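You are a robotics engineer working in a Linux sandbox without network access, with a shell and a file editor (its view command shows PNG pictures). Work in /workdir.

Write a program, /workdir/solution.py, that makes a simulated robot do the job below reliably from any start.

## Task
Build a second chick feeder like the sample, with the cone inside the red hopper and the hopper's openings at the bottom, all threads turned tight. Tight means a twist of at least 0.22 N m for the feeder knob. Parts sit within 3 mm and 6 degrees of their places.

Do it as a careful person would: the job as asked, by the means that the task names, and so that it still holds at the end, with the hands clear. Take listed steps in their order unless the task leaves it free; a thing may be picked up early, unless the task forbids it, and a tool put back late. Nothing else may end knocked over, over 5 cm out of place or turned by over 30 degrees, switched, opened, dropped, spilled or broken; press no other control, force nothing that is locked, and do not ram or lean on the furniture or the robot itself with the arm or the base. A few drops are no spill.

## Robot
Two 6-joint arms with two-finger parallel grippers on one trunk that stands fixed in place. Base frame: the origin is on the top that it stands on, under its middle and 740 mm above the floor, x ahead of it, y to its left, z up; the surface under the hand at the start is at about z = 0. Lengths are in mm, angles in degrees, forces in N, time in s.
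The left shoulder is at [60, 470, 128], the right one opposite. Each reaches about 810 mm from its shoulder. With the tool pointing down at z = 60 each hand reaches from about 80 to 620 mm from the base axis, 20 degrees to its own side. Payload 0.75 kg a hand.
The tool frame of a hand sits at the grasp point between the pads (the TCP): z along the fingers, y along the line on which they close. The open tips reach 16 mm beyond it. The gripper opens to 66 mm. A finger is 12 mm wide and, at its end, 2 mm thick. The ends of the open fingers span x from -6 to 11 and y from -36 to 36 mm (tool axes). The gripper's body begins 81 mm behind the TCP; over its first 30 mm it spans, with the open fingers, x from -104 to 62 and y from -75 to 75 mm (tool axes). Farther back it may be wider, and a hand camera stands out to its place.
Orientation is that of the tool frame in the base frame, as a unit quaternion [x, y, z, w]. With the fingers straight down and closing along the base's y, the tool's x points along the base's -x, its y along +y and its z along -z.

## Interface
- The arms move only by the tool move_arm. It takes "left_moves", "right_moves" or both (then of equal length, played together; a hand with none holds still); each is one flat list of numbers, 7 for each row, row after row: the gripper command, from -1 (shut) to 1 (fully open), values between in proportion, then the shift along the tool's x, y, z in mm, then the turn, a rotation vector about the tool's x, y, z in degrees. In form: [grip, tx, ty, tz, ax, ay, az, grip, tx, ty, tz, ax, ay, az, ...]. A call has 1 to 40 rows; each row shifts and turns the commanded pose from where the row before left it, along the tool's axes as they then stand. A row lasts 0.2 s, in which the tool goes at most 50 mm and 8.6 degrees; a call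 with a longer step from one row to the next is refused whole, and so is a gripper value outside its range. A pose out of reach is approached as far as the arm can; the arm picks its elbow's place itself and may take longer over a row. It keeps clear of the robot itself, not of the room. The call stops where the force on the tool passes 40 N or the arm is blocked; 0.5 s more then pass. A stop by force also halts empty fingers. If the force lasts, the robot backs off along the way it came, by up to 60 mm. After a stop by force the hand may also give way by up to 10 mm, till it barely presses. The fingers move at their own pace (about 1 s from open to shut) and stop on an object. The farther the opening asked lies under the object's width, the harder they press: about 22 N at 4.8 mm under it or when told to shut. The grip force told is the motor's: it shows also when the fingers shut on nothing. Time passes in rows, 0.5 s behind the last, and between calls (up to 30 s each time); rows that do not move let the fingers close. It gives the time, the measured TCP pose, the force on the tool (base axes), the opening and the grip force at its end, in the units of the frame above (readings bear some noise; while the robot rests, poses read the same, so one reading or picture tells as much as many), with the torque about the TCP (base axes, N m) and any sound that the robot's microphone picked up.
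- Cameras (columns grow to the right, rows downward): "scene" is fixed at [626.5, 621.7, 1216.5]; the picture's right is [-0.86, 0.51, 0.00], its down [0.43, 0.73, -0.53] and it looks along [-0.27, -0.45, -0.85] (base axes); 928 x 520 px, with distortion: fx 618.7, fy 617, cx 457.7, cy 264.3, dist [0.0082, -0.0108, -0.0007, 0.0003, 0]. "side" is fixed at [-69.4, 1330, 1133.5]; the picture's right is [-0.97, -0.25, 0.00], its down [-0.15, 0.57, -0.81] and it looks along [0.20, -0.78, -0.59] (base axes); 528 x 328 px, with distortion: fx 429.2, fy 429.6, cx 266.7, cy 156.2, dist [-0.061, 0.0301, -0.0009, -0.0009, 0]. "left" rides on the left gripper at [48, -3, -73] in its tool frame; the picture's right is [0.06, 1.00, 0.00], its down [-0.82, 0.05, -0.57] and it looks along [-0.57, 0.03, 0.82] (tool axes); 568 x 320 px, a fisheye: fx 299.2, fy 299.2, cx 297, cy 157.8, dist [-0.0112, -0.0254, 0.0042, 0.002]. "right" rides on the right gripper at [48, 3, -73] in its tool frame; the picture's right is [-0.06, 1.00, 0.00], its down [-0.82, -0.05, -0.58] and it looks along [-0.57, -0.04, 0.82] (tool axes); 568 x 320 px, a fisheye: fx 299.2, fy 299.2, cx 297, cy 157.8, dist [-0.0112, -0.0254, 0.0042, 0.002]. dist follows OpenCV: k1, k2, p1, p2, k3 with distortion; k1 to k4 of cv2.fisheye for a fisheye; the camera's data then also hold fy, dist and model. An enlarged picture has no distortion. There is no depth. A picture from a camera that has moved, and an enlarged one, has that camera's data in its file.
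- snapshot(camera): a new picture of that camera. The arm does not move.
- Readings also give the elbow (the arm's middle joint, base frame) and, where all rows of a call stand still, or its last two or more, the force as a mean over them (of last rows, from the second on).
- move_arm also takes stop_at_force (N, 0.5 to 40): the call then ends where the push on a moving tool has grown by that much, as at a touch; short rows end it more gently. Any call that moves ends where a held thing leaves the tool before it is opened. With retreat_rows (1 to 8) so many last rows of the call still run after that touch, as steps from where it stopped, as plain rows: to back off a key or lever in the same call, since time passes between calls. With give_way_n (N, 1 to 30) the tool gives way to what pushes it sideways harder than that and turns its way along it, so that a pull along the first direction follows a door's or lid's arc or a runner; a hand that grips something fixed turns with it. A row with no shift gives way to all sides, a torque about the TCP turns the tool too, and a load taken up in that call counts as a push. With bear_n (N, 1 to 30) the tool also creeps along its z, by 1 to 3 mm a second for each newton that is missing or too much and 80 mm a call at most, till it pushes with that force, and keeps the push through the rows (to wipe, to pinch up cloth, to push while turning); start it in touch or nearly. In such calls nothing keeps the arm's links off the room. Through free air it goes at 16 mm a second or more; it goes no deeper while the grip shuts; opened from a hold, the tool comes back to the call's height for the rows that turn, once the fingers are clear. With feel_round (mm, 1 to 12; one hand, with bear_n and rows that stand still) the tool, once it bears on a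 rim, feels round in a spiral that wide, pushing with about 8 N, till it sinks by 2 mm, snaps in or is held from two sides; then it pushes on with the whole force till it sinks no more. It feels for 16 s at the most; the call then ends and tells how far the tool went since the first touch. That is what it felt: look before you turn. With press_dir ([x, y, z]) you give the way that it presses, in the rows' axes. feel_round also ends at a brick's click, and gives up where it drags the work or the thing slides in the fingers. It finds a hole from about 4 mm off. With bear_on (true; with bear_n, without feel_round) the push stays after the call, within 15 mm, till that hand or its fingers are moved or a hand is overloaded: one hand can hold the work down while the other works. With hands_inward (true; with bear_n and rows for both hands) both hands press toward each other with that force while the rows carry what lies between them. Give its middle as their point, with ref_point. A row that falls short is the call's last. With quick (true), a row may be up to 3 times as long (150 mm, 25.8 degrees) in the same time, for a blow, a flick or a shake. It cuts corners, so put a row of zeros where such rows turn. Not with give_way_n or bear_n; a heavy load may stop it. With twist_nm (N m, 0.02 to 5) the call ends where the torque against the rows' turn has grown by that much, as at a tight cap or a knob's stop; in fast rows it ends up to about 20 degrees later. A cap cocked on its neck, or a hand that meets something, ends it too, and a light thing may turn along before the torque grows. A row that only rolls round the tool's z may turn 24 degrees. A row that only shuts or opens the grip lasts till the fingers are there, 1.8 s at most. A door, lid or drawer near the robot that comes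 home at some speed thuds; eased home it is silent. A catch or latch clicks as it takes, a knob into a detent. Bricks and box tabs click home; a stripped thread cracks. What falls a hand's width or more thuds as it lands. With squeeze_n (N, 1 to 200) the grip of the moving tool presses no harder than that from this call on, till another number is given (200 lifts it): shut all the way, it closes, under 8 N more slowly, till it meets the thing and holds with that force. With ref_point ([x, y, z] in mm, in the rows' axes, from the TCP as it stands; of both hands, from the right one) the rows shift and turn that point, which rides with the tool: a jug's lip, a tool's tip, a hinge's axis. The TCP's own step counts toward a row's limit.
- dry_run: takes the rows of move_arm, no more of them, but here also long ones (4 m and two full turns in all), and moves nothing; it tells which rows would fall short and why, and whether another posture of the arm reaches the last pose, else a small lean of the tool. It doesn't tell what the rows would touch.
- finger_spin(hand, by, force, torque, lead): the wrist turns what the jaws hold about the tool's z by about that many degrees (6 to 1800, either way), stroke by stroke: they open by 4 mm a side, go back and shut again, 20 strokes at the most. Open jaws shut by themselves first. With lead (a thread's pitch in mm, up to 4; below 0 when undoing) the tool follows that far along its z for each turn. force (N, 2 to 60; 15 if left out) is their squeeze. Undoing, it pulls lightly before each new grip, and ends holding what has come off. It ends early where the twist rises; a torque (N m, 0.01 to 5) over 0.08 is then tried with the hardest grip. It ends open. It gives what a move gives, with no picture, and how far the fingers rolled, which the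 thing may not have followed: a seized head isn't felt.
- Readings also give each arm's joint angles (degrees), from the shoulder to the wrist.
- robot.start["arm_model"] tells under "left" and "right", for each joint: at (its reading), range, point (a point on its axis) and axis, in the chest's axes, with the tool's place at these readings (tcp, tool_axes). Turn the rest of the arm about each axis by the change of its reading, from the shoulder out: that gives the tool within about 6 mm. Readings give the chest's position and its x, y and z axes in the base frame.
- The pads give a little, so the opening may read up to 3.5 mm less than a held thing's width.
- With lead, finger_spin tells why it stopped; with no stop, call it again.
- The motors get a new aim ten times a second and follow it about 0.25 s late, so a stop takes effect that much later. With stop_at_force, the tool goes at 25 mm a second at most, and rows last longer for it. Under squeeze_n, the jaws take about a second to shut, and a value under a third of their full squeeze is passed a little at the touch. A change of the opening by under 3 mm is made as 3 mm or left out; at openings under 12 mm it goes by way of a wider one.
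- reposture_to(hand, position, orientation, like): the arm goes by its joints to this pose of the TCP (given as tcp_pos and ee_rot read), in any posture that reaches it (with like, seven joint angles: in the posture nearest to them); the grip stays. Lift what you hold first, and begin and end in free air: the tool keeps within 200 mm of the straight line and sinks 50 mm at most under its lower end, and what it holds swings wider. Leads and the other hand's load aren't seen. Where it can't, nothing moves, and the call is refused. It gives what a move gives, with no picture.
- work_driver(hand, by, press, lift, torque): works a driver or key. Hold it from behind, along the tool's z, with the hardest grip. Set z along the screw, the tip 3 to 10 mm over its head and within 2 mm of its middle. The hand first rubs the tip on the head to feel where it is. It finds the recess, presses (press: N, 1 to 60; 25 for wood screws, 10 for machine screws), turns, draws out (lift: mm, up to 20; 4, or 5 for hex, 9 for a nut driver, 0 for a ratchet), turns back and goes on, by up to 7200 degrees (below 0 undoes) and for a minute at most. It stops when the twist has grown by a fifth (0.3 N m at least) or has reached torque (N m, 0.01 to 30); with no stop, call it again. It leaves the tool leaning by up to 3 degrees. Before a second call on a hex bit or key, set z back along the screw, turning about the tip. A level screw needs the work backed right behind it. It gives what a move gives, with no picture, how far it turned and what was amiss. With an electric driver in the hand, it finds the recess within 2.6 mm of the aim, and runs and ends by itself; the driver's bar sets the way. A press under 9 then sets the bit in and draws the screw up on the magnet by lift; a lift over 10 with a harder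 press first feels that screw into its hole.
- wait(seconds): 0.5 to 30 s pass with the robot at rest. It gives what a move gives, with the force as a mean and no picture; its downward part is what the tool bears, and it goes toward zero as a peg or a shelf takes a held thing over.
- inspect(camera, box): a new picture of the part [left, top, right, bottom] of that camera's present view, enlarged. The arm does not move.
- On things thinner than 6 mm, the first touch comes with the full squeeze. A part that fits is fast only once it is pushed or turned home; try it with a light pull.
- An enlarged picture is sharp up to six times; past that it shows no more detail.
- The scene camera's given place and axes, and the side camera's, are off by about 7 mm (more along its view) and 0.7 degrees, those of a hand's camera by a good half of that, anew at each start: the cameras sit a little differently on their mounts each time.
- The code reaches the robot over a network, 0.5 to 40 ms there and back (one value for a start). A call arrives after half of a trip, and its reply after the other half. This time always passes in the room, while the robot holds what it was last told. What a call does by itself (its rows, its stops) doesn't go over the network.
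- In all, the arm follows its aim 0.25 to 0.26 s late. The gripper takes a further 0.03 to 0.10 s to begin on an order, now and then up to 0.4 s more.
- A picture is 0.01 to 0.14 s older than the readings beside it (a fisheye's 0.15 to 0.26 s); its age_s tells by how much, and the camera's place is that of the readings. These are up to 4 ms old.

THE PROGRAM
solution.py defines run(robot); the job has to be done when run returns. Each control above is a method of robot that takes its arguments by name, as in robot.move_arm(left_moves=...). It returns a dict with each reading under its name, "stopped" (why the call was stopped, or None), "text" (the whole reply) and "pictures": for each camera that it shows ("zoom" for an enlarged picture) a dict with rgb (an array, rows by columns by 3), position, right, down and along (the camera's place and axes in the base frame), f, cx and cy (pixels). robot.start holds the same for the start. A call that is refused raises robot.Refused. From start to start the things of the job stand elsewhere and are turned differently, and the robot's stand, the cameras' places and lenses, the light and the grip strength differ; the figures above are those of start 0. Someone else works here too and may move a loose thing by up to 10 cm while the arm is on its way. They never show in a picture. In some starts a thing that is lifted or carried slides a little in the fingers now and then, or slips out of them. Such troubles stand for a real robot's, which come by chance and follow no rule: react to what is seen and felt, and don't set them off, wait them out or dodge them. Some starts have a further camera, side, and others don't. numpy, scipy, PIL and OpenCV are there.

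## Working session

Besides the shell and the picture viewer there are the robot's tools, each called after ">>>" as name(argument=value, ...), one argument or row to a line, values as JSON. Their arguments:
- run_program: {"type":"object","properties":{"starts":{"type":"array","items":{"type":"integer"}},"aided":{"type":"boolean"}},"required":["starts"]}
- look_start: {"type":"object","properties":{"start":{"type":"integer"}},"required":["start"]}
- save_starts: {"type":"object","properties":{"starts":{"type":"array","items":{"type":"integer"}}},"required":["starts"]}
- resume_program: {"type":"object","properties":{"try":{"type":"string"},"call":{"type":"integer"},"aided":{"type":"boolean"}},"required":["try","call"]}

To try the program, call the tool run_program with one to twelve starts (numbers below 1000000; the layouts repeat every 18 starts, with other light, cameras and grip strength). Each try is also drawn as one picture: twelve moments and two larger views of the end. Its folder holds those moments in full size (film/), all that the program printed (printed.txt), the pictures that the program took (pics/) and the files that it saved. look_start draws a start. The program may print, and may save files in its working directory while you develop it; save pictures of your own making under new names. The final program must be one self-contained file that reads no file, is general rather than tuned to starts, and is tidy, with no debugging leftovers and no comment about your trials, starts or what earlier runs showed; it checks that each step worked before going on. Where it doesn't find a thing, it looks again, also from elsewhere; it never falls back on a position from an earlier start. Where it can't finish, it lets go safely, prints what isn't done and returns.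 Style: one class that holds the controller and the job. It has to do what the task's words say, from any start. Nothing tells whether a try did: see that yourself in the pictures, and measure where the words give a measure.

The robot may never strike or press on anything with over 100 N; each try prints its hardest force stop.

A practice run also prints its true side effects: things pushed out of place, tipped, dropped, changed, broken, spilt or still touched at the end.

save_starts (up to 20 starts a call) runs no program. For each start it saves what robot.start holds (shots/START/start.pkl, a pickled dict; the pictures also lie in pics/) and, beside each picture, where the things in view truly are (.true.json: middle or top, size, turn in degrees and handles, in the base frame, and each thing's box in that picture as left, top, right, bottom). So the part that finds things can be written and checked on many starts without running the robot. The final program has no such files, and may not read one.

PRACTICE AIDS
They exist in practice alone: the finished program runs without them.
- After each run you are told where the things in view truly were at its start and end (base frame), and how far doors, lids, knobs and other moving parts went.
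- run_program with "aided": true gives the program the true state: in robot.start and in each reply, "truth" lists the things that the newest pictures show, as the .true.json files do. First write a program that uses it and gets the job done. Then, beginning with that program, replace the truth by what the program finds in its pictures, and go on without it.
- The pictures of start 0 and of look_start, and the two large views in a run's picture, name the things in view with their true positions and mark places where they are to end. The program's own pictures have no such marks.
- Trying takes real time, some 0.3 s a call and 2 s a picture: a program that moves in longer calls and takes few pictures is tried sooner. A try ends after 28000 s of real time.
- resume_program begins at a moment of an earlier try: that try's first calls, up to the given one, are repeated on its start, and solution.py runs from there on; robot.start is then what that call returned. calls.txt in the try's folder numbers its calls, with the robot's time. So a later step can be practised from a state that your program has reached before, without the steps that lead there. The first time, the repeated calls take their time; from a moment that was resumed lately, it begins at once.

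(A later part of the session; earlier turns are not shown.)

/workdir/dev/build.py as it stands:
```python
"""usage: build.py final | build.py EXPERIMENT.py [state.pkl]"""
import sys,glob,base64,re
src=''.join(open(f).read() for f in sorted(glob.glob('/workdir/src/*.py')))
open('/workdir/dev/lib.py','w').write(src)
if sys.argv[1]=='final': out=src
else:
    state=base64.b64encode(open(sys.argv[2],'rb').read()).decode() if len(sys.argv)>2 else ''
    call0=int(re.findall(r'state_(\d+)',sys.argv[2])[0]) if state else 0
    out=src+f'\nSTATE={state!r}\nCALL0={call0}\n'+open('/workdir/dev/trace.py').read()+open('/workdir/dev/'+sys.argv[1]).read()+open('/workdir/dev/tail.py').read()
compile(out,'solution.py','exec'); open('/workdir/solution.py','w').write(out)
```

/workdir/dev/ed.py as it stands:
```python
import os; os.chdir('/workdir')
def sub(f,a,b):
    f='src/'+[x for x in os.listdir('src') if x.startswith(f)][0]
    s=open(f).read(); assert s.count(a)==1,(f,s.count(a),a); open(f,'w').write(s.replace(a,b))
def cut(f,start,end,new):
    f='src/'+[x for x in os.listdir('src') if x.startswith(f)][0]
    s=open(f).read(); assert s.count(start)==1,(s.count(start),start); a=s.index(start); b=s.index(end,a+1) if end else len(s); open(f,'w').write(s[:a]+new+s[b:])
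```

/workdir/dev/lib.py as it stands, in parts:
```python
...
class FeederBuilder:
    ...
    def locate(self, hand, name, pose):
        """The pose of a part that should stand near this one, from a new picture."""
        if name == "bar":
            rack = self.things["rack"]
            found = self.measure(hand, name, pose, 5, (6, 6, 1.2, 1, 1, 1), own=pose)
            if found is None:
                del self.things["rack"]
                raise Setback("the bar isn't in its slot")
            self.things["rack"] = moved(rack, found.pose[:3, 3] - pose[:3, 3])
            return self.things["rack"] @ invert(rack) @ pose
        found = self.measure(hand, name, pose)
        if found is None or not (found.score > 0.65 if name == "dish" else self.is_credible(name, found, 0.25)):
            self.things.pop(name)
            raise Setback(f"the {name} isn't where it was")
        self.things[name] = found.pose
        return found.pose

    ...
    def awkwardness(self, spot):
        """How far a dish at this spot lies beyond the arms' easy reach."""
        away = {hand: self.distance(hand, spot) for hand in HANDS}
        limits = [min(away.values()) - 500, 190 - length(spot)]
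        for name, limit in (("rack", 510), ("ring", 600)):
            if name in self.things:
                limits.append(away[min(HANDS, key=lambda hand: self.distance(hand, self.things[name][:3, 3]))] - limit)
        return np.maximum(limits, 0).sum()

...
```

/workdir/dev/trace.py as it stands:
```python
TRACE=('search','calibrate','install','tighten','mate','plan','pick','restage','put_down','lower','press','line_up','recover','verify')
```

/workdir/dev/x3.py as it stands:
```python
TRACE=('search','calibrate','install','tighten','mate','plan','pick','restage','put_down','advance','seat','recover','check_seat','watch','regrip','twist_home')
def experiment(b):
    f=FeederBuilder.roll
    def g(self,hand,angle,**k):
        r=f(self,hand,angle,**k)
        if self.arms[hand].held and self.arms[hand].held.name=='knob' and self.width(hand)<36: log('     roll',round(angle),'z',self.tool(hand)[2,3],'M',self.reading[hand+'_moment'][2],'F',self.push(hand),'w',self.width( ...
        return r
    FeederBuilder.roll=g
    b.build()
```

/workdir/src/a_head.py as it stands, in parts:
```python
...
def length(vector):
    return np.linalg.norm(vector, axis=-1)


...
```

```bash
cd /workdir; for d in runs/*; do echo $d $(stat -c %y $d | cut -c6-19) $(tail -1 $d/log.txt 2>/dev/null | cut -c1-80) $(wc -l < $d/calls.txt); done; du -sh runs; df -h . | tail -1
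```

```text
runs/002_start1 01-02 12:01:07
runs/003_start10 01-02 12:02:28 9
runs/004_start4 01-02 12:05:18 61
runs/005_start4 01-02 12:07:54 {'stopped': None, 'text': 'every row is in reach', 'every row is in reach': '', 36
runs/006_start4 01-02 12:10:14 go right [300 -90 250] err [-0.2 1.4 -1.6] [ 0.08 -0.08 0.11] [57.9, 19.4, 0.0 67
runs/007_start14 01-02 12:17:24 go right [ 300 -350 280] err [-2.8 -1.8 1.8] [ 0.46 -0.23 0. ] [26.2, -17.3, 86
runs/007_start16 01-02 12:17:27 go right [ 300 -350 280] err [-1.1 -1.1 3.4] [ 0.57 -0.57 0.34] [26.3, -17.2, 86
runs/007_start22 01-02 12:17:26 go right [ 300 -350 280] err [-2.9 -2.8 0.8] [ 0.11 0. -0.23] [26.2, -17.2, 86
runs/008_start14 01-02 12:23:43 go right [ 300 -350 280] err [-1.1 -2.4 4.1] [ 0.34 -0.46 -0.46] [26.1, -17.1, 98
runs/008_start16 01-02 12:23:45 go right [ 300 -350 280] err [-0.2 -0.9 -0.2] [ 0.11 -0.11 0. ] [26.4, -16.6, 98
runs/009_start14 01-02 12:32:59 go right [ 300 -350 280] err [ 1. 0.5 -0.3] [ 0.57 0.23 -0.34] [26.1, -16.3, 143
runs/009_start35 01-02 12:33:02 go right [ 300 -350 280] err [ 0.7 -0.1 -2.7] [0.57 0.23 0. ] [26.0, -16.5, 0. 143
runs/010_start18 01-02 12:39:20 go right [ 290. -470. 330.] err [-0.8 3.5 -5.3] [0.95 0.83 0.39] [0.1, -16.2, 33
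runs/010_start19 01-02 12:39:20 go right [ 290. -470. 330.] err [-2. 1.9 -1.3] [0.6 0.49 0.42] [0.0, -16.4, 33
runs/010_start31 01-02 12:39:20 go right [ 290. -470. 330.] err [ 0.5 3.6 -0.2] [0.73 0.95 0.52] [0.3, -15.6, 33
runs/010_start33 01-02 12:39:20 go right [ 290. -470. 330.] err [ 1.3 1.8 -2.7] [0.73 1.06 0.64] [-0.1, -15.5, 33
runs/011_start22 01-02 12:47:22 calls 21 cpu 4.39 wall 36.08 21
runs/011_start33 01-02 12:48:42 calls 69 cpu 18.49 wall 114.97 69
runs/012_start32 01-02 12:56:24 calls 189 cpu 20.23 wall 301.49 189
runs/013_start18 01-02 13:04:37 calls 185 cpu 30.3 wall 290.23 185
runs/013_start32 01-02 13:04:26 calls 175 cpu 24.28 wall 279.57 175
runs/014_start32 01-02 18:42:24 calls 41 cpu 1.89 wall 199.88 154
runs/015_start32 01-02 18:43:53 calls 0 cpu 0.36 wall 0.75 113
runs/016_start32 01-02 18:46:21 calls 181 cpu 0.9 wall 114.77 294
runs/017_start32 01-02 18:48:11 calls 60 cpu 0.57 wall 37.08 173
runs/018_start32 01-02 19:00:11 calls 838 cpu 3.35 wall 588.71 951
runs/019_start32 01-02 19:14:07 calls 137 cpu 0.65 wall 64.02 250
runs/020_start32 01-02 21:15:44 calls 306 cpu 1.64 wall 182.65 419
runs/021_start32 01-02 21:26:40 calls 421 cpu 17.0 wall 520.01 534
runs/022_start32 01-02 21:39:18 calls 76 cpu 2.95 wall 603.32 610
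runs/023_start32 01-02 21:54:07 calls 12 cpu 1.12 wall 836.83 622
runs/024_start32 01-02 22:02:30 calls 64 cpu 1.18 wall 375.0 674
runs/025_start32 01-02 22:16:55 calls 52 cpu 1.15 wall 451.11 707
runs/026_start32 01-02 22:25:55 calls 184 cpu 1.82 wall 436.18 839
runs/027_start32 01-02 22:48:06 calls 247 cpu 8.24 wall 1171.9 745
678M	runs
/dev/vda        252G  2.2G   80G   3% /bash: runs/002_start1/calls.txt: No such file or directory
```

```bash
cd /workdir; python3 - <<'E'
import sys; sys.path.insert(0,'dev')
from ed import *
sub('z_','limits = [min(away.values()) - 500, 190 - length(spot)]','limits = [3 * (min(away.values()) - 495), 190 - length(spot)]')
sub('e_','found.score > 0.65 if','found.score > 0.58 if')
E
python3 dev/build.py x3.py
```

```text
(no output)
```

>>> run_program(
  starts=[36,37,38,39,40,41,42,43,44,45,46,47],
  aided=true,
)

```text
start 36: the program ran to its end; ended at 1168 s after 739 calls; force stops 0; side effects: none; picture: runs/028_start36/film.png
truly, at the start (base frame, mm): feeder dish middle [454.0, -128.0, 83.0], turned 85.0 degrees; guard bar middle [313.0, 325.0, 51.0], turned -90.0 degrees; guard bar middle [313.0, 275.0, 51.0], turned -90.0 degrees; guard bar middle [313.0, 225.0, 51.0], turned -90.0 degrees; guard bar middle [313.0, 175.0, 51.0], turned -90.0 degrees; guard bar middle [257.0, 300.0, 51.0], turned -90.0 degrees; guard bar middle [257.0, 250.0, 51.0], turned -90.0 degrees; guard bar middle [257.0, 200.0, 51.0], turned -90.0 degrees; spreader cone middle [406.0, 189.0, 24.0], turned -44.0 degrees; guard ring middle [194.0, -271.0, 6.0], turned 143.0 degrees; hopper tube middle [482.0, 387.0, 63.0], turned -151.0 degrees; hopper lid middle [227.0, -59.0, 12.0], turned -122.0 degrees; feeder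 knob middle [360.0, -393.0, 16.0], turned -58.0 degrees; sample feeder middle [620.0, 140.0, 91.0], turned -80.0 degrees; sample sign middle [610.0, -90.0, 30.0], turned -94.0 degrees
truly, at the end (base frame, mm): feeder dish middle [315.0, 49.0, 83.0], turned -12.0 degrees; guard bar middle [260.0, 91.0, 59.0], turned 144.0 degrees; guard bar middle [314.0, 117.0, 59.0], turned 93.0 degrees; guard bar middle [368.0, 93.0, 59.0], turned 158.0 degrees; guard bar middle [383.0, 35.0, 59.0], turned 142.0 degrees; guard bar middle [248.0, 32.0, 59.0], turned 73.0 degrees; guard bar middle [287.0, -14.0, 59.0], turned -171.0 degrees; guard bar middle [346.0, -13.0, 59.0], turned 107.0 degrees; spreader cone middle [315.0, 48.0, 34.0], turned -96.0 degrees; guard ring middle [315.0, 48.0, 96.0], turned 40.0 degrees; hopper tube middle [315.0, 48.0, 72.0], turned 40.0 degrees; hopper lid middle [315.0, 48.0, 139.0], turned 128.0 degrees; feeder knob middle [315.0, 49.0, 166.0], turned 147.0 degrees
done

start 37: the program ran to its end; ended at 5 s after 1 calls; force stops 0; side effects: none; picture: runs/028_start37/film.png
truly, at the start (base frame, mm): feeder dish middle [247.0, 113.0, 83.0], turned -127.0 degrees; guard bar middle [313.0, 425.0, 51.0], turned -90.0 degrees; guard bar middle [313.0, 375.0, 51.0], turned -90.0 degrees; guard bar middle [313.0, 325.0, 51.0], turned -90.0 degrees; guard bar middle [313.0, 275.0, 51.0], turned -90.0 degrees; guard bar middle [257.0, 400.0, 51.0], turned -90.0 degrees; guard bar middle [257.0, 350.0, 51.0], turned -90.0 degrees; guard bar middle [257.0, 300.0, 51.0], turned -90.0 degrees; spreader cone middle [430.0, 322.0, 24.0], turned -44.0 degrees; guard ring middle [209.0, -243.0, 6.0], turned 146.0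 degrees; hopper tube middle [376.0, 411.0, 63.0], turned 65.0 degrees; hopper lid middle [560.0, -150.0, 12.0], turned -58.0 degrees; feeder knob middle [325.0, -52.0, 16.0], turned -149.0 degrees; sample sign middle [610.0, 10.0, 30.0], turned -94.0 degrees; sample feeder middle [620.0, 240.0, 91.0], turned -80.0 degrees
truly, at the end (base frame, mm): feeder dish middle [247.0, 113.0, 83.0], turned -127.0 degrees; guard bar middle [313.0, 425.0, 51.0], turned -90.0 degrees; guard bar middle [313.0, 375.0, 51.0], turned -90.0 degrees; guard bar middle [313.0, 325.0, 51.0], turned -90.0 degrees; guard bar middle [313.0, 275.0, 51.0], turned -90.0 degrees; guard bar middle [257.0, 400.0, 51.0], turned -90.0 degrees; guard bar middle [257.0, 350.0, 51.0], turned -90.0 degrees; guard bar middle [257.0, 300.0, 51.0], turned -90.0 degrees; spreader cone middle [430.0, 322.0, 24.0], turned -44.0 degrees; guard ring middle [209.0, -243.0, 6.0], turned 146.0 degrees; hopper tube middle [376.0, 411.0, 63.0], turned 65.0 degrees; hopper lid middle [560.0, -150.0, 12.0], turned -58.0 degrees; feeder knob middle [325.0, -52.0, 16.0], turned -149.0 degrees; sample sign middle [610.0, 10.0, 30.0], turned -94.0 degrees; sample feeder middle [620.0, 240.0, 91.0], turned -80.0 degrees
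lf, *a, **k)
             ~^^^^^^^^^^^^^^^
  File "solution.py", line 938, in search
    self.park(OTHER[hand])
    ~~~~~~~~~^^^^^^^^^^^^^
  File "solution.py", line 787, in park
    self.travel(hand, home)
    ~~~~~~~~~~~^^^^^^^^^^^^
  File "solution.py", line 776, in travel
    raise Setback(f"the {hand} hand met something on its way")
<run_path>.Setback: the right hand met something on its way

start 38: the program ran to its end; ended at 939 s after 633 calls; force stops 0; side effects: none; picture: runs/028_start38/film.png
truly, at the start (base frame, mm): feeder dish middle [315.0, 35.0, 83.0], turned -158.0 degrees; guard bar middle [313.0, 325.0, 51.0], turned -90.0 degrees; guard bar middle [313.0, 275.0, 51.0], turned -90.0 degrees; guard bar middle [313.0, 225.0, 51.0], turned -90.0 degrees; guard bar middle [313.0, 175.0, 51.0], turned -90.0 degrees; guard bar middle [257.0, 300.0, 51.0], turned -90.0 degrees; guard bar middle [257.0, 250.0, 51.0], turned -90.0 degrees; guard bar middle [257.0, 200.0, 51.0], turned -90.0 degrees; spreader cone middle [437.0, 209.0, 24.0], turned -30.0 degrees; guard ring middle [340.0, -353.0, 6.0], turned -91.0 degrees; hopper tube middle [136.0, 163.0, 63.0], turned -101.0 degrees; hopper lid middle [299.0, -159.0, 12.0], turned 77.0 degrees; feeder knob middle [439.0, -139.0, 16.0], turned 159.0 degrees; sample feeder middle [620.0, 140.0, 91.0], turned -80.0 degrees; sample sign middle [610.0, -90.0, 30.0], turned -94.0 degrees
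truly, at the end (base frame, mm): feeder dish middle [314.0, 41.0, 83.0], turned 138.0 degrees; guard bar middle [246.0, 28.0, 59.0], turned -127.0 degrees; guard bar middle [262.0, 86.0, 59.0], turned 132.0 degrees; guard bar middle [318.0, 109.0, 59.0], turned -160.0 degrees; guard bar middle [370.0, 80.0, 59.0], turned -157.0 degrees; guard bar middle [281.0, -20.0, 59.0], turned 168.0 degrees; guard bar middle [341.0, -23.0, 59.0], turned -131.0 degrees; guard bar middle [381.0, 22.0, 59.0], turned 165.0 degrees; spreader cone middle [315.0, 40.0, 34.0], turned -44.0 degrees; guard ring middle [315.0, 40.0, 96.0], turned -119.0 degrees; hopper tube middle [315.0, 39.0, 73.0], turned -148.0 degrees; hopper lid middle [314.0, 40.0, 140.0], turned 52.0 degrees; feeder knob middle [314.0, 41.0, 170.0], turned -110.0 degrees; sample feeder middle [620.0, 140.0, 91.0], turned -80.0 degrees; sample sign middle [610.0, -90.0, 30.0], turned -94.0 degrees
knob: the knob isn't between the fingers
b)
         ~~~~~~~~~~^^^
  File "solution.py", line 1513, in experiment
    b.build()
    ~~~~~~~^^
  File "solution.py", line 1487, in build
    self.recover(name)
    ~~~~~~~~~~~~^^^^^^
  File "solution.py", line 1552, in g
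    try: r = f(self, *a, **k)
             ~^^^^^^^^^^^^^^^
  File "solution.py", line 1465, in recover
    raise RuntimeError(f"dropped {lost}")
RuntimeError: dropped knob

start 39: the program ran to its end; ended at 1215 s after 773 calls; force stops 0; side effects: none; picture: runs/028_start39/film.png
truly, at the start (base frame, mm): feeder dish middle [277.0, -94.0, 83.0], turned 60.0 degrees; guard bar middle [263.0, 275.0, 51.0], turned -90.0 degrees; guard bar middle [263.0, 225.0, 51.0], turned -90.0 degrees; guard bar middle [263.0, 175.0, 51.0], turned -90.0 degrees; guard bar middle [263.0, 125.0, 51.0], turned -90.0 degrees; guard bar middle [207.0, 250.0, 51.0], turned -90.0 degrees; guard bar middle [207.0, 200.0, 51.0], turned -90.0 degrees; guard bar middle [207.0, 150.0, 51.0], turned -90.0 degrees; spreader cone middle [422.0, 143.0, 24.0], turned 139.0 degrees; guard ring middle [245.0, -361.0, 6.0], turned 97.0 degrees; hopper tube middle [103.0, 304.0, 63.0], turned -121.0 degrees; hopper lid middle [441.0, -265.0, 12.0], turned 61.0 degrees; feeder knob middle [455.0, -153.0, 16.0], turned -115.0 degrees; sample feeder middle [570.0, 90.0, 91.0], turned -80.0 degrees; sample sign middle [560.0, -140.0, 30.0], turned -94.0 degrees
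truly, at the end (base frame, mm): feeder dish middle [184.0, -28.0, 83.0], turned -24.0 degrees; guard bar middle [140.0, 25.0, 59.0], turned 133.0 degrees; guard bar middle [198.0, 40.0, 59.0], turned -161.0 degrees; guard bar middle [245.0, 4.0, 59.0], turned 149.0 degrees; guard bar middle [116.0, -30.0, 59.0], turned 170.0 degrees; guard bar middle [144.0, -83.0, 59.0], turned 172.0 degrees; guard bar middle [202.0, -94.0, 59.0], turned 103.0 degrees; guard bar middle [248.0, -55.0, 59.0], turned 153.0 degrees; spreader cone middle [185.0, -27.0, 34.0], turned -2.0 degrees; guard ring middle [185.0, -28.0, 96.0], turned 79.0 degrees; hopper tube middle [184.0, -28.0, 72.0], turned 139.0 degrees; hopper lid middle [184.0, -27.0, 139.0], turned 7.0 degrees; feeder knob middle [184.0, -28.0, 166.0], turned 167.0 degrees
cone: the right hand has no free way
done

start 40: the program ran to its end; ended at 1131 s after 722 calls; force stops 0; side effects: none; picture: runs/028_start40/film.png
truly, at the start (base frame, mm): feeder dish middle [213.0, -11.0, 83.0], turned -45.0 degrees; guard bar middle [263.0, 325.0, 51.0], turned -90.0 degrees; guard bar middle [263.0, 275.0, 51.0], turned -90.0 degrees; guard bar middle [263.0, 225.0, 51.0], turned -90.0 degrees; guard bar middle [263.0, 175.0, 51.0], turned -90.0 degrees; guard bar middle [207.0, 300.0, 51.0], turned -90.0 degrees; guard bar middle [207.0, 250.0, 51.0], turned -90.0 degrees; guard bar middle [207.0, 200.0, 51.0], turned -90.0 degrees; spreader cone middle [372.0, 177.0, 24.0], turned 70.0 degrees; guard ring middle [254.0, -295.0, 6.0], turned -90.0 degrees; hopper tube middle [421.0, 333.0, 63.0], turned 12.0 degrees; hopper lid middle [456.0, -158.0, 12.0], turned 166.0 degrees; feeder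 knob middle [409.0, 15.0, 16.0], turned -31.0 degrees; sample feeder middle [570.0, 140.0, 91.0], turned -80.0 degrees; sample sign middle [560.0, -90.0, 30.0], turned -94.0 degrees; barn red tin middle [648.0, 163.0, 573.0], turned -82.0 degrees
truly, at the end (base frame, mm): feeder dish middle [217.0, 7.0, 83.0], turned 56.0 degrees; guard bar middle [255.0, 64.0, 59.0], turned -23.0 degrees; guard bar middle [196.0, 72.0, 59.0], turned 35.0 degrees; guard bar middle [153.0, 31.0, 59.0], turned -32.0 degrees; guard bar middle [158.0, -28.0, 59.0], turned -5.0 degrees; guard bar middle [285.0, 13.0, 59.0], turned -10.0 degrees; guard bar middle [264.0, -43.0, 59.0], turned -40.0 degrees; guard bar middle [208.0, -61.0, 59.0], turned 23.0 degrees; spreader cone middle [216.0, 7.0, 34.0], turned 73.0 degrees; guard ring middle [217.0, 7.0, 96.0], turned 56.0 degrees; hopper tube middle [216.0, 8.0, 72.0], turned 63.0 degrees; hopper lid middle [217.0, 7.0, 139.0], turned -56.0 degrees; feeder knob middle [217.0, 7.0, 166.0], turned 40.0 degrees; oyster shell tin middle [648.0, 323.0, 593.0], turned -80.0 degrees
done

start 41: the program ran to its end; ended at 72 s after 35 calls; force stops 0; side effects: none; picture: runs/028_start41/film.png
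truly, at the start (base frame, mm): feeder dish middle [297.0, 47.0, 83.0], turned -32.0 degrees; guard bar middle [313.0, 375.0, 51.0], turned -90.0 degrees; guard bar middle [313.0, 325.0, 51.0], turned -90.0 degrees; guard bar middle [313.0, 275.0, 51.0], turned -90.0 degrees; guard bar middle [313.0, 225.0, 51.0], turned -90.0 degrees; guard bar middle [257.0, 350.0, 51.0], turned -90.0 degrees; guard bar middle [257.0, 300.0, 51.0], turned -90.0 degrees; guard bar middle [257.0, 250.0, 51.0], turned -90.0 degrees; spreader cone middle [449.0, 214.0, 24.0], turned -46.0 degrees; guard ring middle [330.0, -215.0, 6.0], turned 112.0 degrees; hopper tube middle [401.0, 344.0, 63.0], turned -109.0 degrees; hopper lid middle [510.0, 17.0, 12.0], turned 36.0 degrees; feeder knob middle [521.0, -134.0, 16.0], turned -129.0 degrees; sample feeder middle [620.0, 190.0, 91.0], turned -80.0 degrees; sample sign middle [610.0, -40.0, 30.0], turned -94.0 degrees
truly, at the end (base frame, mm): feeder dish middle [297.0, 47.0, 83.0], turned -32.0 degrees; guard bar middle [313.0, 375.0, 51.0], turned -90.0 degrees; guard bar middle [313.0, 325.0, 51.0], turned -90.0 degrees; guard bar middle [313.0, 275.0, 51.0], turned -90.0 degrees; guard bar middle [313.0, 225.0, 51.0], turned -90.0 degrees; guard bar middle [257.0, 350.0, 51.0], turned -90.0 degrees; guard bar middle [257.0, 300.0, 51.0], turned -90.0 degrees; guard bar middle [257.0, 250.0, 51.0], turned -90.0 degrees; spreader cone middle [449.0, 214.0, 24.0], turned -46.0 degrees; guard ring middle [330.0, -215.0, 6.0], turned 112.0 degrees; hopper tube middle [401.0, 344.0, 63.0], turned -109.0 degrees; hopper lid middle [510.0, 17.0, 12.0], turned 36.0 degrees; feeder knob middle [521.0, -134.0, 16.0], turned -129.0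 degrees; sample sign middle [610.0, -40.0, 30.0], turned -94.0 degrees
~^^^^^^^^^
  File "solution.py", line 1552, in g
    try: r = f(self, *a, **k)
             ~^^^^^^^^^^^^^^^
  File "solution.py", line 1026, in calibrate
    self.travel(hand, poses[np.argmax(novelty)])
    ~~~~~~~~~~~^^^^^^^^^^^^^^^^^^^^^^^^^^^^^^^^^
  File "solution.py", line 774, in travel
    raise Setback(f"the {hand} hand has no free way")
<run_path>.Setback: the right hand has no free way

start 42: the program ran to its end; ended at 1178 s after 747 calls; force stops 0; side effects: none; picture: runs/028_start42/film.png
truly, at the start (base frame, mm): feeder dish middle [227.0, 48.0, 83.0], turned -88.0 degrees; guard bar middle [313.0, 425.0, 51.0], turned -90.0 degrees; guard bar middle [313.0, 375.0, 51.0], turned -90.0 degrees; guard bar middle [313.0, 325.0, 51.0], turned -90.0 degrees; guard bar middle [313.0, 275.0, 51.0], turned -90.0 degrees; guard bar middle [257.0, 400.0, 51.0], turned -90.0 degrees; guard bar middle [257.0, 350.0, 51.0], turned -90.0 degrees; guard bar middle [257.0, 300.0, 51.0], turned -90.0 degrees; spreader cone middle [418.0, 226.0, 24.0], turned -173.0 degrees; guard ring middle [411.0, -294.0, 6.0], turned 19.0 degrees; hopper tube middle [137.0, 331.0, 63.0], turned 161.0 degrees; hopper lid middle [415.0, 68.0, 12.0], turned -77.0 degrees; feeder knob middle [523.0, 20.0, 16.0], turned -76.0 degrees; sample sign middle [610.0, 10.0, 30.0], turned -94.0 degrees; sample feeder middle [620.0, 240.0, 91.0], turned -80.0 degrees
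truly, at the end (base frame, mm): feeder dish middle [223.0, 58.0, 83.0], turned -141.0 degrees; guard bar middle [156.0, 73.0, 59.0], turned 166.0 degrees; guard bar middle [194.0, 120.0, 59.0], turned -139.0 degrees; guard bar middle [291.0, 73.0, 59.0], turned -162.0 degrees; guard bar middle [254.0, 120.0, 59.0], turned -178.0 degrees; guard bar middle [170.0, 15.0, 59.0], turned -136.0 degrees; guard bar middle [224.0, -12.0, 59.0], turned -149.0 degrees; guard bar middle [278.0, 15.0, 59.0], turned -119.0 degrees; spreader cone middle [224.0, 57.0, 34.0], turned -165.0 degrees; guard ring middle [224.0, 58.0, 96.0], turned 13.0 degrees; hopper tube middle [223.0, 57.0, 72.0], turned 101.0 degrees; hopper lid middle [224.0, 58.0, 139.0], turned -152.0 degrees; feeder knob middle [223.0, 58.0, 166.0], turned -160.0 degrees
done

start 43: the program ran to its end; ended at 1194 s after 775 calls; force stops 0; side effects: none; picture: runs/028_start43/film.png
truly, at the start (base frame, mm): feeder dish middle [359.0, 39.0, 83.0], turned -66.0 degrees; guard bar middle [313.0, 375.0, 51.0], turned -90.0 degrees; guard bar middle [313.0, 325.0, 51.0], turned -90.0 degrees; guard bar middle [313.0, 275.0, 51.0], turned -90.0 degrees; guard bar middle [313.0, 225.0, 51.0], turned -90.0 degrees; guard bar middle [257.0, 350.0, 51.0], turned -90.0 degrees; guard bar middle [257.0, 300.0, 51.0], turned -90.0 degrees; guard bar middle [257.0, 250.0, 51.0], turned -90.0 degrees; spreader cone middle [408.0, 203.0, 24.0], turned 2.0 degrees; guard ring middle [294.0, -259.0, 6.0], turned 142.0 degrees; hopper tube middle [407.0, 362.0, 63.0], turned -98.0 degrees; hopper lid middle [594.0, -230.0, 12.0], turned -130.0 degrees; feeder knob middle [528.0, 51.0, 16.0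], turned 100.0 degrees; sample sign middle [610.0, -40.0, 30.0], turned -94.0 degrees; sample feeder middle [620.0, 190.0, 91.0], turned -80.0 degrees
truly, at the end (base frame, mm): feeder dish middle [319.0, 64.0, 83.0], turned -124.0 degrees; guard bar middle [251.0, 59.0, 59.0], turned -171.0 degrees; guard bar middle [384.0, 40.0, 59.0], turned -93.0 degrees; guard bar middle [379.0, 100.0, 59.0], turned -157.0 degrees; guard bar middle [329.0, 133.0, 59.0], turned -161.0 degrees; guard bar middle [280.0, 7.0, 59.0], turned -114.0 degrees; guard bar middle [340.0, -1.0, 59.0], turned -142.0 degrees; guard bar middle [272.0, 115.0, 59.0], turned -110.0 degrees; spreader cone middle [320.0, 65.0, 34.0], turned 17.0 degrees; guard ring middle [321.0, 64.0, 96.0], turned 133.0 degrees; hopper tube middle [320.0, 64.0, 72.0], turned 168.0 degrees; hopper lid middle [319.0, 64.0, 139.0], turned -146.0 degrees; feeder knob middle [319.0, 64.0, 166.0], turned -15.0 degrees
done

start 44: the program ran to its end; ended at 1136 s after 706 calls; force stops 0; side effects: none; picture: runs/028_start44/film.png
truly, at the start (base frame, mm): feeder dish middle [244.0, -47.0, 83.0], turned -97.0 degrees; guard bar middle [263.0, 325.0, 51.0], turned -90.0 degrees; guard bar middle [263.0, 275.0, 51.0], turned -90.0 degrees; guard bar middle [263.0, 225.0, 51.0], turned -90.0 degrees; guard bar middle [263.0, 175.0, 51.0], turned -90.0 degrees; guard bar middle [207.0, 300.0, 51.0], turned -90.0 degrees; guard bar middle [207.0, 250.0, 51.0], turned -90.0 degrees; guard bar middle [207.0, 200.0, 51.0], turned -90.0 degrees; spreader cone middle [377.0, 222.0, 24.0], turned 83.0 degrees; guard ring middle [316.0, -312.0, 6.0], turned -95.0 degrees; hopper tube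 middle [121.0, 173.0, 63.0], turned 104.0 degrees; hopper lid middle [461.0, -39.0, 12.0], turned -126.0 degrees; feeder knob middle [452.0, -259.0, 16.0], turned 73.0 degrees; sample feeder middle [570.0, 140.0, 91.0], turned -80.0 degrees; sample sign middle [560.0, -90.0, 30.0], turned -94.0 degrees
truly, at the end (base frame, mm): feeder dish middle [244.0, -48.0, 83.0], turned 54.0 degrees; guard bar middle [313.0, -44.0, 59.0], turned 50.0 degrees; guard bar middle [290.0, -99.0, 59.0], turned 75.0 degrees; guard bar middle [232.0, -116.0, 59.0], turned 46.0 degrees; guard bar middle [225.0, 18.0, 59.0], turned 45.0 degrees; guard bar middle [180.0, -21.0, 59.0], turned 5.0 degrees; guard bar middle [183.0, -81.0, 59.0], turned 26.0 degrees; guard bar middle [284.0, 9.0, 59.0], turned 17.0 degrees; spreader cone middle [243.0, -48.0, 34.0], turned -142.0 degrees; guard ring middle [243.0, -48.0, 96.0], turned 3.0 degrees; hopper tube middle [244.0, -48.0, 72.0], turned -95.0 degrees; hopper lid middle [245.0, -48.0, 139.0], turned 44.0 degrees; feeder knob middle [244.0, -48.0, 166.0], turned -111.0 degrees; oyster shell tin middle [648.0, 323.0, 593.0], turned -80.0 degrees
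ring: the ring isn't where it was
done

start 45: the program ran to its end; ended at 1241 s after 781 calls; force stops 0; side effects: none; picture: runs/028_start45/film.png
truly, at the start (base frame, mm): feeder dish middle [381.0, 58.0, 83.0], turned -179.0 degrees; guard bar middle [313.0, 375.0, 51.0], turned -90.0 degrees; guard bar middle [313.0, 325.0, 51.0], turned -90.0 degrees; guard bar middle [313.0, 275.0, 51.0], turned -90.0 degrees; guard bar middle [313.0, 225.0, 51.0], turned -90.0 degrees; guard bar middle [257.0, 350.0, 51.0], turned -90.0 degrees; guard bar middle [257.0, 300.0, 51.0], turned -90.0 degrees; guard bar middle [257.0, 250.0, 51.0], turned -90.0 degrees; spreader cone middle [417.0, 208.0, 24.0], turned 85.0 degrees; guard ring middle [259.0, -184.0, 6.0], turned -7.0 degrees; hopper tube middle [406.0, 315.0, 63.0], turned -87.0 degrees; hopper lid middle [228.0, 137.0, 12.0], turned 25.0 degrees; feeder knob middle [504.0, -63.0, 16.0], turned -93.0 degrees; sample feeder middle [620.0, 190.0, 91.0], turned -80.0 degrees; sample sign middle [610.0, -40.0, 30.0], turned -94.0 degrees
truly, at the end (base frame, mm): feeder dish middle [213.0, -21.0, 83.0], turned 117.0 degrees; guard bar middle [268.0, -63.0, 59.0], turned -109.0 degrees; guard bar middle [146.0, -7.0, 59.0], turned -165.0 degrees; guard bar middle [183.0, 40.0, 59.0], turned -126.0 degrees; guard bar middle [242.0, 41.0, 59.0], turned -171.0 degrees; guard bar middle [215.0, -90.0, 59.0], turned -143.0 degrees; guard bar middle [160.0, -65.0, 59.0], turned -170.0 degrees; guard bar middle [280.0, -5.0, 59.0], turned -168.0 degrees; spreader cone middle [213.0, -21.0, 34.0], turned -110.0 degrees; guard ring middle [214.0, -21.0, 96.0], turned -38.0 degrees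; hopper tube middle [214.0, -22.0, 72.0], turned -169.0 degrees; hopper lid middle [213.0, -21.0, 139.0], turned -25.0 degrees; feeder knob middle [213.0, -21.0, 166.0], turned -91.0 degrees
done

start 46: the program ran to its end; ended at 1207 s after 761 calls; force stops 0; side effects: none; picture: runs/028_start46/film.png
truly, at the start (base frame, mm): feeder dish middle [279.0, -79.0, 83.0], turned 8.0 degrees; guard bar middle [313.0, 275.0, 51.0], turned -90.0 degrees; guard bar middle [313.0, 225.0, 51.0], turned -90.0 degrees; guard bar middle [313.0, 175.0, 51.0], turned -90.0 degrees; guard bar middle [313.0, 125.0, 51.0], turned -90.0 degrees; guard bar middle [257.0, 250.0, 51.0], turned -90.0 degrees; guard bar middle [257.0, 200.0, 51.0], turned -90.0 degrees; guard bar middle [257.0, 150.0, 51.0], turned -90.0 degrees; spreader cone middle [475.0, 104.0, 24.0], turned 21.0 degrees; guard ring middle [240.0, -311.0, 6.0], turned -141.0 degrees; hopper tube middle [441.0, 198.0, 63.0], turned 117.0 degrees; hopper lid middle [447.0, -383.0, 12.0], turned 161.0 degrees; feeder knob middle [481.0, -138.0, 16.0], turned -81.0 degrees; sample feeder middle [620.0, 90.0, 91.0], turned -80.0 degrees; sample sign middle [610.0, -140.0, 30.0], turned -94.0 degrees
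truly, at the end (base frame, mm): feeder dish middle [181.0, -26.0, 83.0], turned -66.0 degrees; guard bar middle [128.0, 19.0, 59.0], turned 139.0 degrees; guard bar middle [183.0, 44.0, 59.0], turned -159.0 degrees; guard bar middle [236.0, 16.0, 59.0], turned 155.0 degrees; guard bar middle [113.0, -39.0, 59.0], turned 169.0 degrees; guard bar middle [150.0, -87.0, 59.0], turned 101.0 degrees; guard bar middle [209.0, -88.0, 59.0], turned 108.0 degrees; guard bar middle [248.0, -43.0, 59.0], turned 165.0 degrees; spreader cone middle [182.0, -26.0, 34.0], turned -127.0 degrees; guard ring middle [181.0, -26.0, 96.0], turned -169.0 degrees; hopper tube middle [181.0, -25.0, 72.0], turned -8.0 degrees; hopper lid middle [181.0, -25.0, 139.0], turned 126.0 degrees; feeder knob middle [181.0, -26.0, 166.0], turned -142.0 degrees
done

start 47: the program ran to its end; ended at 1015 s after 674 calls; force stops 0; side effects: none; picture: runs/028_start47/film.png
truly, at the start (base frame, mm): feeder dish middle [276.0, 35.0, 83.0], turned 8.0 degrees; guard bar middle [313.0, 325.0, 51.0], turned -90.0 degrees; guard bar middle [313.0, 275.0, 51.0], turned -90.0 degrees; guard bar middle [313.0, 225.0, 51.0], turned -90.0 degrees; guard bar middle [313.0, 175.0, 51.0], turned -90.0 degrees; guard bar middle [257.0, 300.0, 51.0], turned -90.0 degrees; guard bar middle [257.0, 250.0, 51.0], turned -90.0 degrees; guard bar middle [257.0, 200.0, 51.0], turned -90.0 degrees; spreader cone middle [435.0, 246.0, 24.0], turned -178.0 degrees; guard ring middle [179.0, -248.0, 6.0], turned 166.0 degrees; hopper tube middle [96.0, 228.0, 63.0], turned 173.0 degrees; hopper lid middle [435.0, -22.0, 12.0], turned -96.0 degrees; feeder knob middle [329.0, -313.0,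 16.0], turned 163.0 degrees; sample feeder middle [620.0, 140.0, 91.0], turned -80.0 degrees; sample sign middle [610.0, -90.0, 30.0], turned -94.0 degrees
truly, at the end (base frame, mm): feeder dish middle [275.0, 42.0, 83.0], turned -44.0 degrees; guard bar middle [217.0, 4.0, 59.0], turned -152.0 degrees; guard bar middle [209.0, 64.0, 59.0], turned 154.0 degrees; guard bar middle [251.0, 107.0, 59.0], turned -139.0 degrees; guard bar middle [311.0, 100.0, 59.0], turned -154.0 degrees; guard bar middle [267.0, -27.0, 59.0], turned -162.0 degrees; guard bar middle [324.0, -7.0, 59.0], turned -106.0 degrees; guard bar middle [343.0, 50.0, 59.0], turned -173.0 degrees; spreader cone middle [274.0, 41.0, 34.0], turned 104.0 degrees; guard ring middle [275.0, 41.0, 96.0], turned 161.0 degrees; hopper tube middle [274.0, 41.0, 73.0], turned 142.0 degrees; hopper lid middle [274.0, 41.0, 140.0], turned -162.0 degrees; feeder knob middle [275.0, 42.0, 168.0], turned -98.0 degrees; sample feeder middle [620.0, 140.0, 91.0], turned -80.0 degrees; sample sign middle [610.0, -90.0, 30.0], turned -94.0 degrees
knob: the knob isn't between the fingers
b)
         ~~~~~~~~~~^^^
  File "solution.py", line 1513, in experiment
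    b.build()
    ~~~~~~~^^
  File "solution.py", line 1487, in build
    self.recover(name)
    ~~~~~~~~~~~~^^^^^^
  File "solution.py", line 1552, in g
    try: r = f(self, *a, **k)
             ~^^^^^^^^^^^^^^^
  File "solution.py", line 1465, in recover
    raise RuntimeError(f"dropped {lost}")
RuntimeError: dropped knob
```

```bash
cd /workdir; for s in 36 38 39 40 42 43 44 45 46 47; do tail -1 runs/028_start$s/log.txt; done; echo; dev/L 028_start37 . 8; cat runs/028_start37/calls.txt | cut -c1-400; echo; dev/L 028_start41 . 40
```

```text
calls 739 cpu 48.7 wall 1353.33
calls 633 cpu 38.93 wall 1016.9
calls 773 cpu 46.79 wall 1376.51
calls 722 cpu 42.16 wall 1375.17
calls 747 cpu 44.13 wall 1434.31
calls 775 cpu 47.98 wall 1389.39
calls 706 cpu 40.96 wall 1345.63
calls 781 cpu 48.52 wall 1481.46
calls 761 cpu 49.82 wall 1394.33
calls 674 cpu 40.64 wall 1188.84

[0 t0] search ['dish']
 STOPPED move_arm stopped in row 21 (right hand): the arm was blocked; the commanded pose is now the measured one
 RAISED search the right hand met something on its way
Traceback (most recent call last):
1 5.3 s move_arm

[0 t0] search ['dish']
 fit1 dish 0.86 n555 [280. 38.8 -1.4] yaw 119.2 lean 0.9 d [-0.7 0.2 -1.4]
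[4 t7] calibrate left 8
 fit2 dish 0.86 n436 [292.6 43.2 -1.4] yaw 119.0 lean 0.5 d [12.4 4.4 0.]
 fit3 fingers 1.00 n160 [3.4 -1.6 1.2] yaw 0.3 lean 0.6 d [-1.2 -1.3 7.7]
 fit4 fingers 1.00 n160 [3.4 -1.6 1.2] yaw 0.3 lean 0.6 d [3.4 -1.6 1.2]
 fit5 fingers 1.00 n160 [3.4 -1.6 1.2] yaw 0.3 lean 0.6 d [8. -1.9 -5.3]
 fit6 fingers 1.00 n174 [3.3 -1.6 1.3] yaw 0.3 lean 0.6 d [-1.3 -1.3 7.8]
 fit7 fingers 1.00 n174 [3.3 -1.6 1.4] yaw 0.3 lean 0.6 d [3.3 -1.6 1.4]
 fit8 fingers 1.00 n175 [3.3 -1.6 1.4] yaw 0.3 lean 0.6 d [7.9 -1.9 -5.1]
 fit9 dish 0.92 n426 [292.5 51.3 -3.] yaw 119.1 lean 1.1 d [-6.4 7.4 -3.]
 fit10 dish 0.87 n422 [298.9 44. 0.2] yaw 122.5 lean 0.5 d [-0.4 0.9 0.2]
 fit11 dish 0.85 n546 [296.5 45.8 -1.4] yaw 122.2 lean 0.3 d [-2.8 2.8 -1.4]
 fit12 dish 0.81 n547 [297.7 46.8 -0.2] yaw 122.3 lean 0.5 d [0.1 1. -0.2]
 fit13 dish 0.86 n534 [297.9 46.4 0.2] yaw 122.1 lean 0.1 d [0.1 -0.2 0.2]
 fit14 dish 0.89 n555 [297.8 46.6 0.2] yaw 122.4 lean 0.1 d [0. -0. 0.2]
 fit15 dish 0.84 n551 [298.2 46.7 0.1] yaw 122.3 lean 0.0 d [0.5 0.2 0.1]
[25 t52] calibrate right 8
 fit16 dish 0.90 n438 [297.1 22.1 -10.9] yaw 121.4 lean 2.9 d [0.3 -23.4 -11.]
 fit17 fingers 0.98 n162 [5.7 -3.1 -2.1] yaw -0.2 lean 0.2 d [1.1 -3.3 4.5]
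 fit18 fingers 0.98 n162 [5.7 -3.1 -2.1] yaw -0.2 lean 0.2 d [5.7 -3. -2.1]
 fit19 fingers 0.98 n162 [5.7 -3.1 -2.1] yaw -0.2 lean 0.2 d [10.3 -2.8 -8.6]
 fit20 fingers 0.99 n178 [5.7 -3.1 -2.] yaw -0.3 lean 0.2 d [1.1 -3.3 4.6]
 fit21 fingers 0.99 n178 [5.7 -3.1 -1.9] yaw -0.3 lean 0.2 d [5.7 -3. -1.9]
 fit22 fingers 0.99 n178 [5.6 -3.1 -1.9] yaw -0.3 lean 0.2 d [10.2 -2.8 -8.4]
 fit23 dish 0.91 n392 [299.6 53.6 2.8] yaw 122.9 lean 0.3 d [-3.1 4.2 2.8]
 RAISED calibrate the right hand has no free way
Traceback (most recent call last):
<run_path>.Setback: the right hand has no free way

left offsets [0.95 -0.1 -0.2 -0.3 0.2 -3.1] mount [-0.66 0.92 -1.21]
right offsets [0.61 -0.25 -0.2 -0.88 -2.82 -1.1] mount [-5.75 2.64 1.79]
dish [304.7 50.7 0.] yaw 123.1 lean 0.0
```

```bash
cd /workdir; dev/L 028_start38 'install knob' 200 | grep -v '^\[.*advance' | tail -50; echo; dev/L 028_start47 'install knob' 200 | grep -v '^\[.*advance' | tail -50
```

```text
 fit100 knob 0.91 n246 [159.8 11.7 -0.8] yaw 48.1 lean 0.1 d [-0.1 0.1 -0.1]
 -> -0.7 tool [160.2 11.2 24.5] F [0.3 0.3 1.] w 54.2
 -> None tool [160.2 13.5 52.4] F [0.1 -0.1 -2.3] w 30.5 part [159.3 12.6 28.4] yaw -137.7 lean 0.5
[576 t820] mate left [0. 0. 151.]
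 fit101 knob 0.88 n220 [-0.2 0.5 23.8] yaw -179.3 lean 179.8 d [1.1 0.3 -0.2]
 fit102 bar+cone+dish+lid+ring+tube 0.75 n355 [324.3 42.2 1.1] yaw 151.0 lean 0.4 d [-0.2 0.6 -0.3]
 -> -0.3 tool [323.8 41.4 190.6] F [3.4 -6.9 2.3] w 30.5 part [324.4 41.5 166.8] yaw -57.5 lean 0.2
 -> -0.6 tool [322.6 40.6 183.3] F [3.8 -5.8 1.7] w 30.5 part [323.2 40.6 159.5] yaw -57.5 lean 0.2
[588 t838] seat left [323. 41. 176.]
 -> 5.0 tool [322.2 40.7 180.9] F [3.9 -6.4 6.5] w 30.5 part [323. 40.4 157.1] yaw -57.5 lean 1.0
 -> None tool [322.2 40.7 180.9] F [3.9 -6.4 6.5] w 30.5 part [323. 40.4 157.1] yaw -57.5 lean 1.0
[591 t840] tighten left
 roll 150 z 180.07 M 0.07 F 5.9 w 30.5
[592 t846] regrip left -150
 fit103 knob 0.95 n292 [321.9 42.1 156.6] yaw 143.7 lean 0.5 d [0.3 0.9 0.3]
 -> -0.4 tool [322. 41.3 182.2] F [0.5 -3.3 1.7] w 53.5 part [321.4 41.6 158.4] yaw 82.8 lean 0.2
 -> None tool [321.6 40. 181.5] F [3.9 -6.2 4.3] w 30.9 part [321.9 42.1 156.6] yaw 83.4 lean 0.0
 roll 150 z 180.57 M 0.04 F -0.8 w 30.7
[603 t872] regrip left -150
 fit104 knob 0.95 n294 [320. 43.7 155.5] yaw 144.2 lean 0.3 d [-0.8 1. -0.2]
 -> -0.6 tool [321. 42.4 180.9] F [-1.7 3.2 -0.5] w 53.8 part [321.3 44.6 156.] yaw 83.0 lean 0.4
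 -> None tool [320.6 42.3 180.9] F [-0.5 2.2 0.8] w 32.8 part [320. 43.7 155.5] yaw 83.1 lean 0.0
 roll 150 z 179.87 M 0.02 F -0.3 w 32.8
[609 t891] regrip left -150
 fit105 knob 0.95 n289 [319.3 42.8 154.3] yaw 143.8 lean 0.5 d [0.7 1. -0.1]
 -> -2.8 tool [319.9 42.6 177.6] F [2.7 -4.4 1.6] w 53.8 part [319.2 44.4 152.2] yaw 82.8 lean 0.6
 -> None tool [319.6 41.5 175.1] F [3.2 -5.7 0.3] w 30.9 part [319.3 42.8 154.3] yaw 83.2 lean 0.0
 roll 150 z 174.59 M 0.06 F -0.4 w 30.5
[621 t917] regrip left -150
 fit106 knob 0.95 n290 [318.5 45.1 153.8] yaw 144.2 lean 0.4 d [0.2 1.1 -0.]
 -> 18.3 tool [318.8 43.7 198.1] F [1. -1.7 2.] w 53.5 part [319. 44.4 177.3] yaw 82.9 lean 1.9
 RAISED regrip the knob isn't between the fingers
 RAISED tighten the knob isn't between the fingers
 RAISED install the knob isn't between the fingers
[630 t934] recover knob
 RAISED recover dropped knob
Traceback (most recent call last):
RuntimeError: dropped knob

left offsets [0.91 0.05 0.02 -0.53 0.28 7.82] mount [-5.3 2.25 -0.1]
right offsets [-1.75 0.17 -0.25 4.3 0.22 -0.96] mount [5.74 -2.04 -6.75]
dish [318.5 45.1 1.1] yaw 151.0 lean 0.4
rack [289.4 252.8 -0.3] yaw -0.1 lean 0.4
sample [619.7 143.2 -1.7] yaw 125.7 lean 0.2
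calls 633 cpu 38.93 wall 1016.9

 -> None tool [278. 37.6 182.9] F [0.9 -3.2 7.4] w 33.0 part [278.6 37.1 156.7] yaw -63.2 lean 1.3
[623 t879] tighten left
 roll 150 z 182.17 M 0.04 F -0.0 w 33.0
[624 t884] regrip left -150
 fit104 knob 0.95 n298 [277.5 38.1 156.2] yaw 145.6 lean 0.6 d [0.1 0.8 0.2]
 -> 0.1 tool [277. 37.6 182.3] F [1.7 -4.1 1.7] w 53.8 part [276.8 36.6 156.1] yaw 85.3 lean 2.5
 -> None tool [277.6 38.2 180.7] F [1.1 -0.8 -0.4] w 32.3 part [277.5 38.1 156.2] yaw 85.0 lean 0.0
 roll 150 z 180.46 M -0.02 F 0.4 w 31.0
[632 t908] regrip left -150
 fit105 knob 0.95 n296 [274.7 39.1 155.2] yaw 145.2 lean 0.7 d [-0.5 0.4 -0.8]
 -> -0.6 tool [273.7 38.8 180.6] F [1.2 -2.6 0.1] w 53.8 part [273.2 38.7 156.1] yaw 84.9 lean 1.0
 -> None tool [275. 39. 180.7] F [1.7 -3.3 -0.1] w 32.7 part [274.7 39.1 155.2] yaw 85.1 lean 0.0
 roll 150 z 180.65 M 0.03 F -0.4 w 31.7
[638 t928] regrip left -150
 fit106 knob 0.97 n300 [271.3 38.5 154.2] yaw 145.1 lean 0.6 d [-1.7 0.4 -0.9]
 -> 0.0 tool [269.9 37.8 180.2] F [1.2 -2. 1.3] w 53.5 part [269.7 38.8 154.6] yaw 86.0 lean 2.3
 -> None tool [271.2 39.1 180.3] F [0.1 -0.9 0.5] w 33.0 part [271.3 38.5 154.2] yaw 85.3 lean 0.0
 roll 150 z 179.49 M 0.07 F -0.2 w 33.0
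[648 t951] regrip left -150
 fit107 knob 0.95 n295 [273.4 38.9 153.5] yaw 144.4 lean 0.6 d [0. -0.6 0.1]
 -> -0.4 tool [274. 39.9 179.1] F [1.2 -1.5 0.6] w 54.1 part [274.1 39.3 153.] yaw 83.9 lean 0.1
 -> None tool [273.6 39.6 179.4] F [1.1 -3.3 4.7] w 31.7 part [273.4 38.9 153.5] yaw 84.8 lean 0.0
 roll 150 z 178.49 M 0.05 F 0.6 w 31.0
[654 t972] regrip left -150
 fit108 knob 0.95 n291 [275.2 41.3 152.3] yaw 145.7 lean 0.5 d [-0.5 1. -0.2]
 -> -1.5 tool [276. 40.8 176.9] F [2.2 -2. 1.9] w 54.1 part [276. 40.1 151.] yaw 85.3 lean 0.2
 -> None tool [275.5 41.1 172.7] F [0.5 -0.5 2.2] w 32.7 part [275.2 41.3 152.3] yaw 85.4 lean 0.0
 roll 150 z 172.41 M 0.01 F -0.1 w 31.0
[662 t993] regrip left -150
 fit109 knob 0.97 n286 [273.6 44.4 151.2] yaw 145.6 lean 0.5 d [-0.8 1.4 -0.8]
 -> 15.0 tool [273.3 44.4 192.2] F [-0.3 0.8 -0.1] w 53.8 part [273.2 44.1 171.9] yaw 84.9 lean 1.6
 RAISED regrip the knob isn't between the fingers
 RAISED tighten the knob isn't between the fingers
 RAISED install the knob isn't between the fingers
[671 t1010] recover knob
 RAISED recover dropped knob
Traceback (most recent call last):
RuntimeError: dropped knob

left offsets [0.07 0.1 0.5 0.62 0.26 2.06] mount [-4.67 1.66 0.18]
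right offsets [-1.8 0.07 0.2 3.74 1.84 -3.76] mount [-5.99 -3.36 2.11]
dish [273.6 44.4 0.3] yaw 110.7 lean 0.3
rack [285.1 251.4 -0.1] yaw -0.4 lean 0.4
sample [615.2 140.7 -3.1] yaw 125.2 lean 0.3
calls 674 cpu 40.64 wall 1188.84
```

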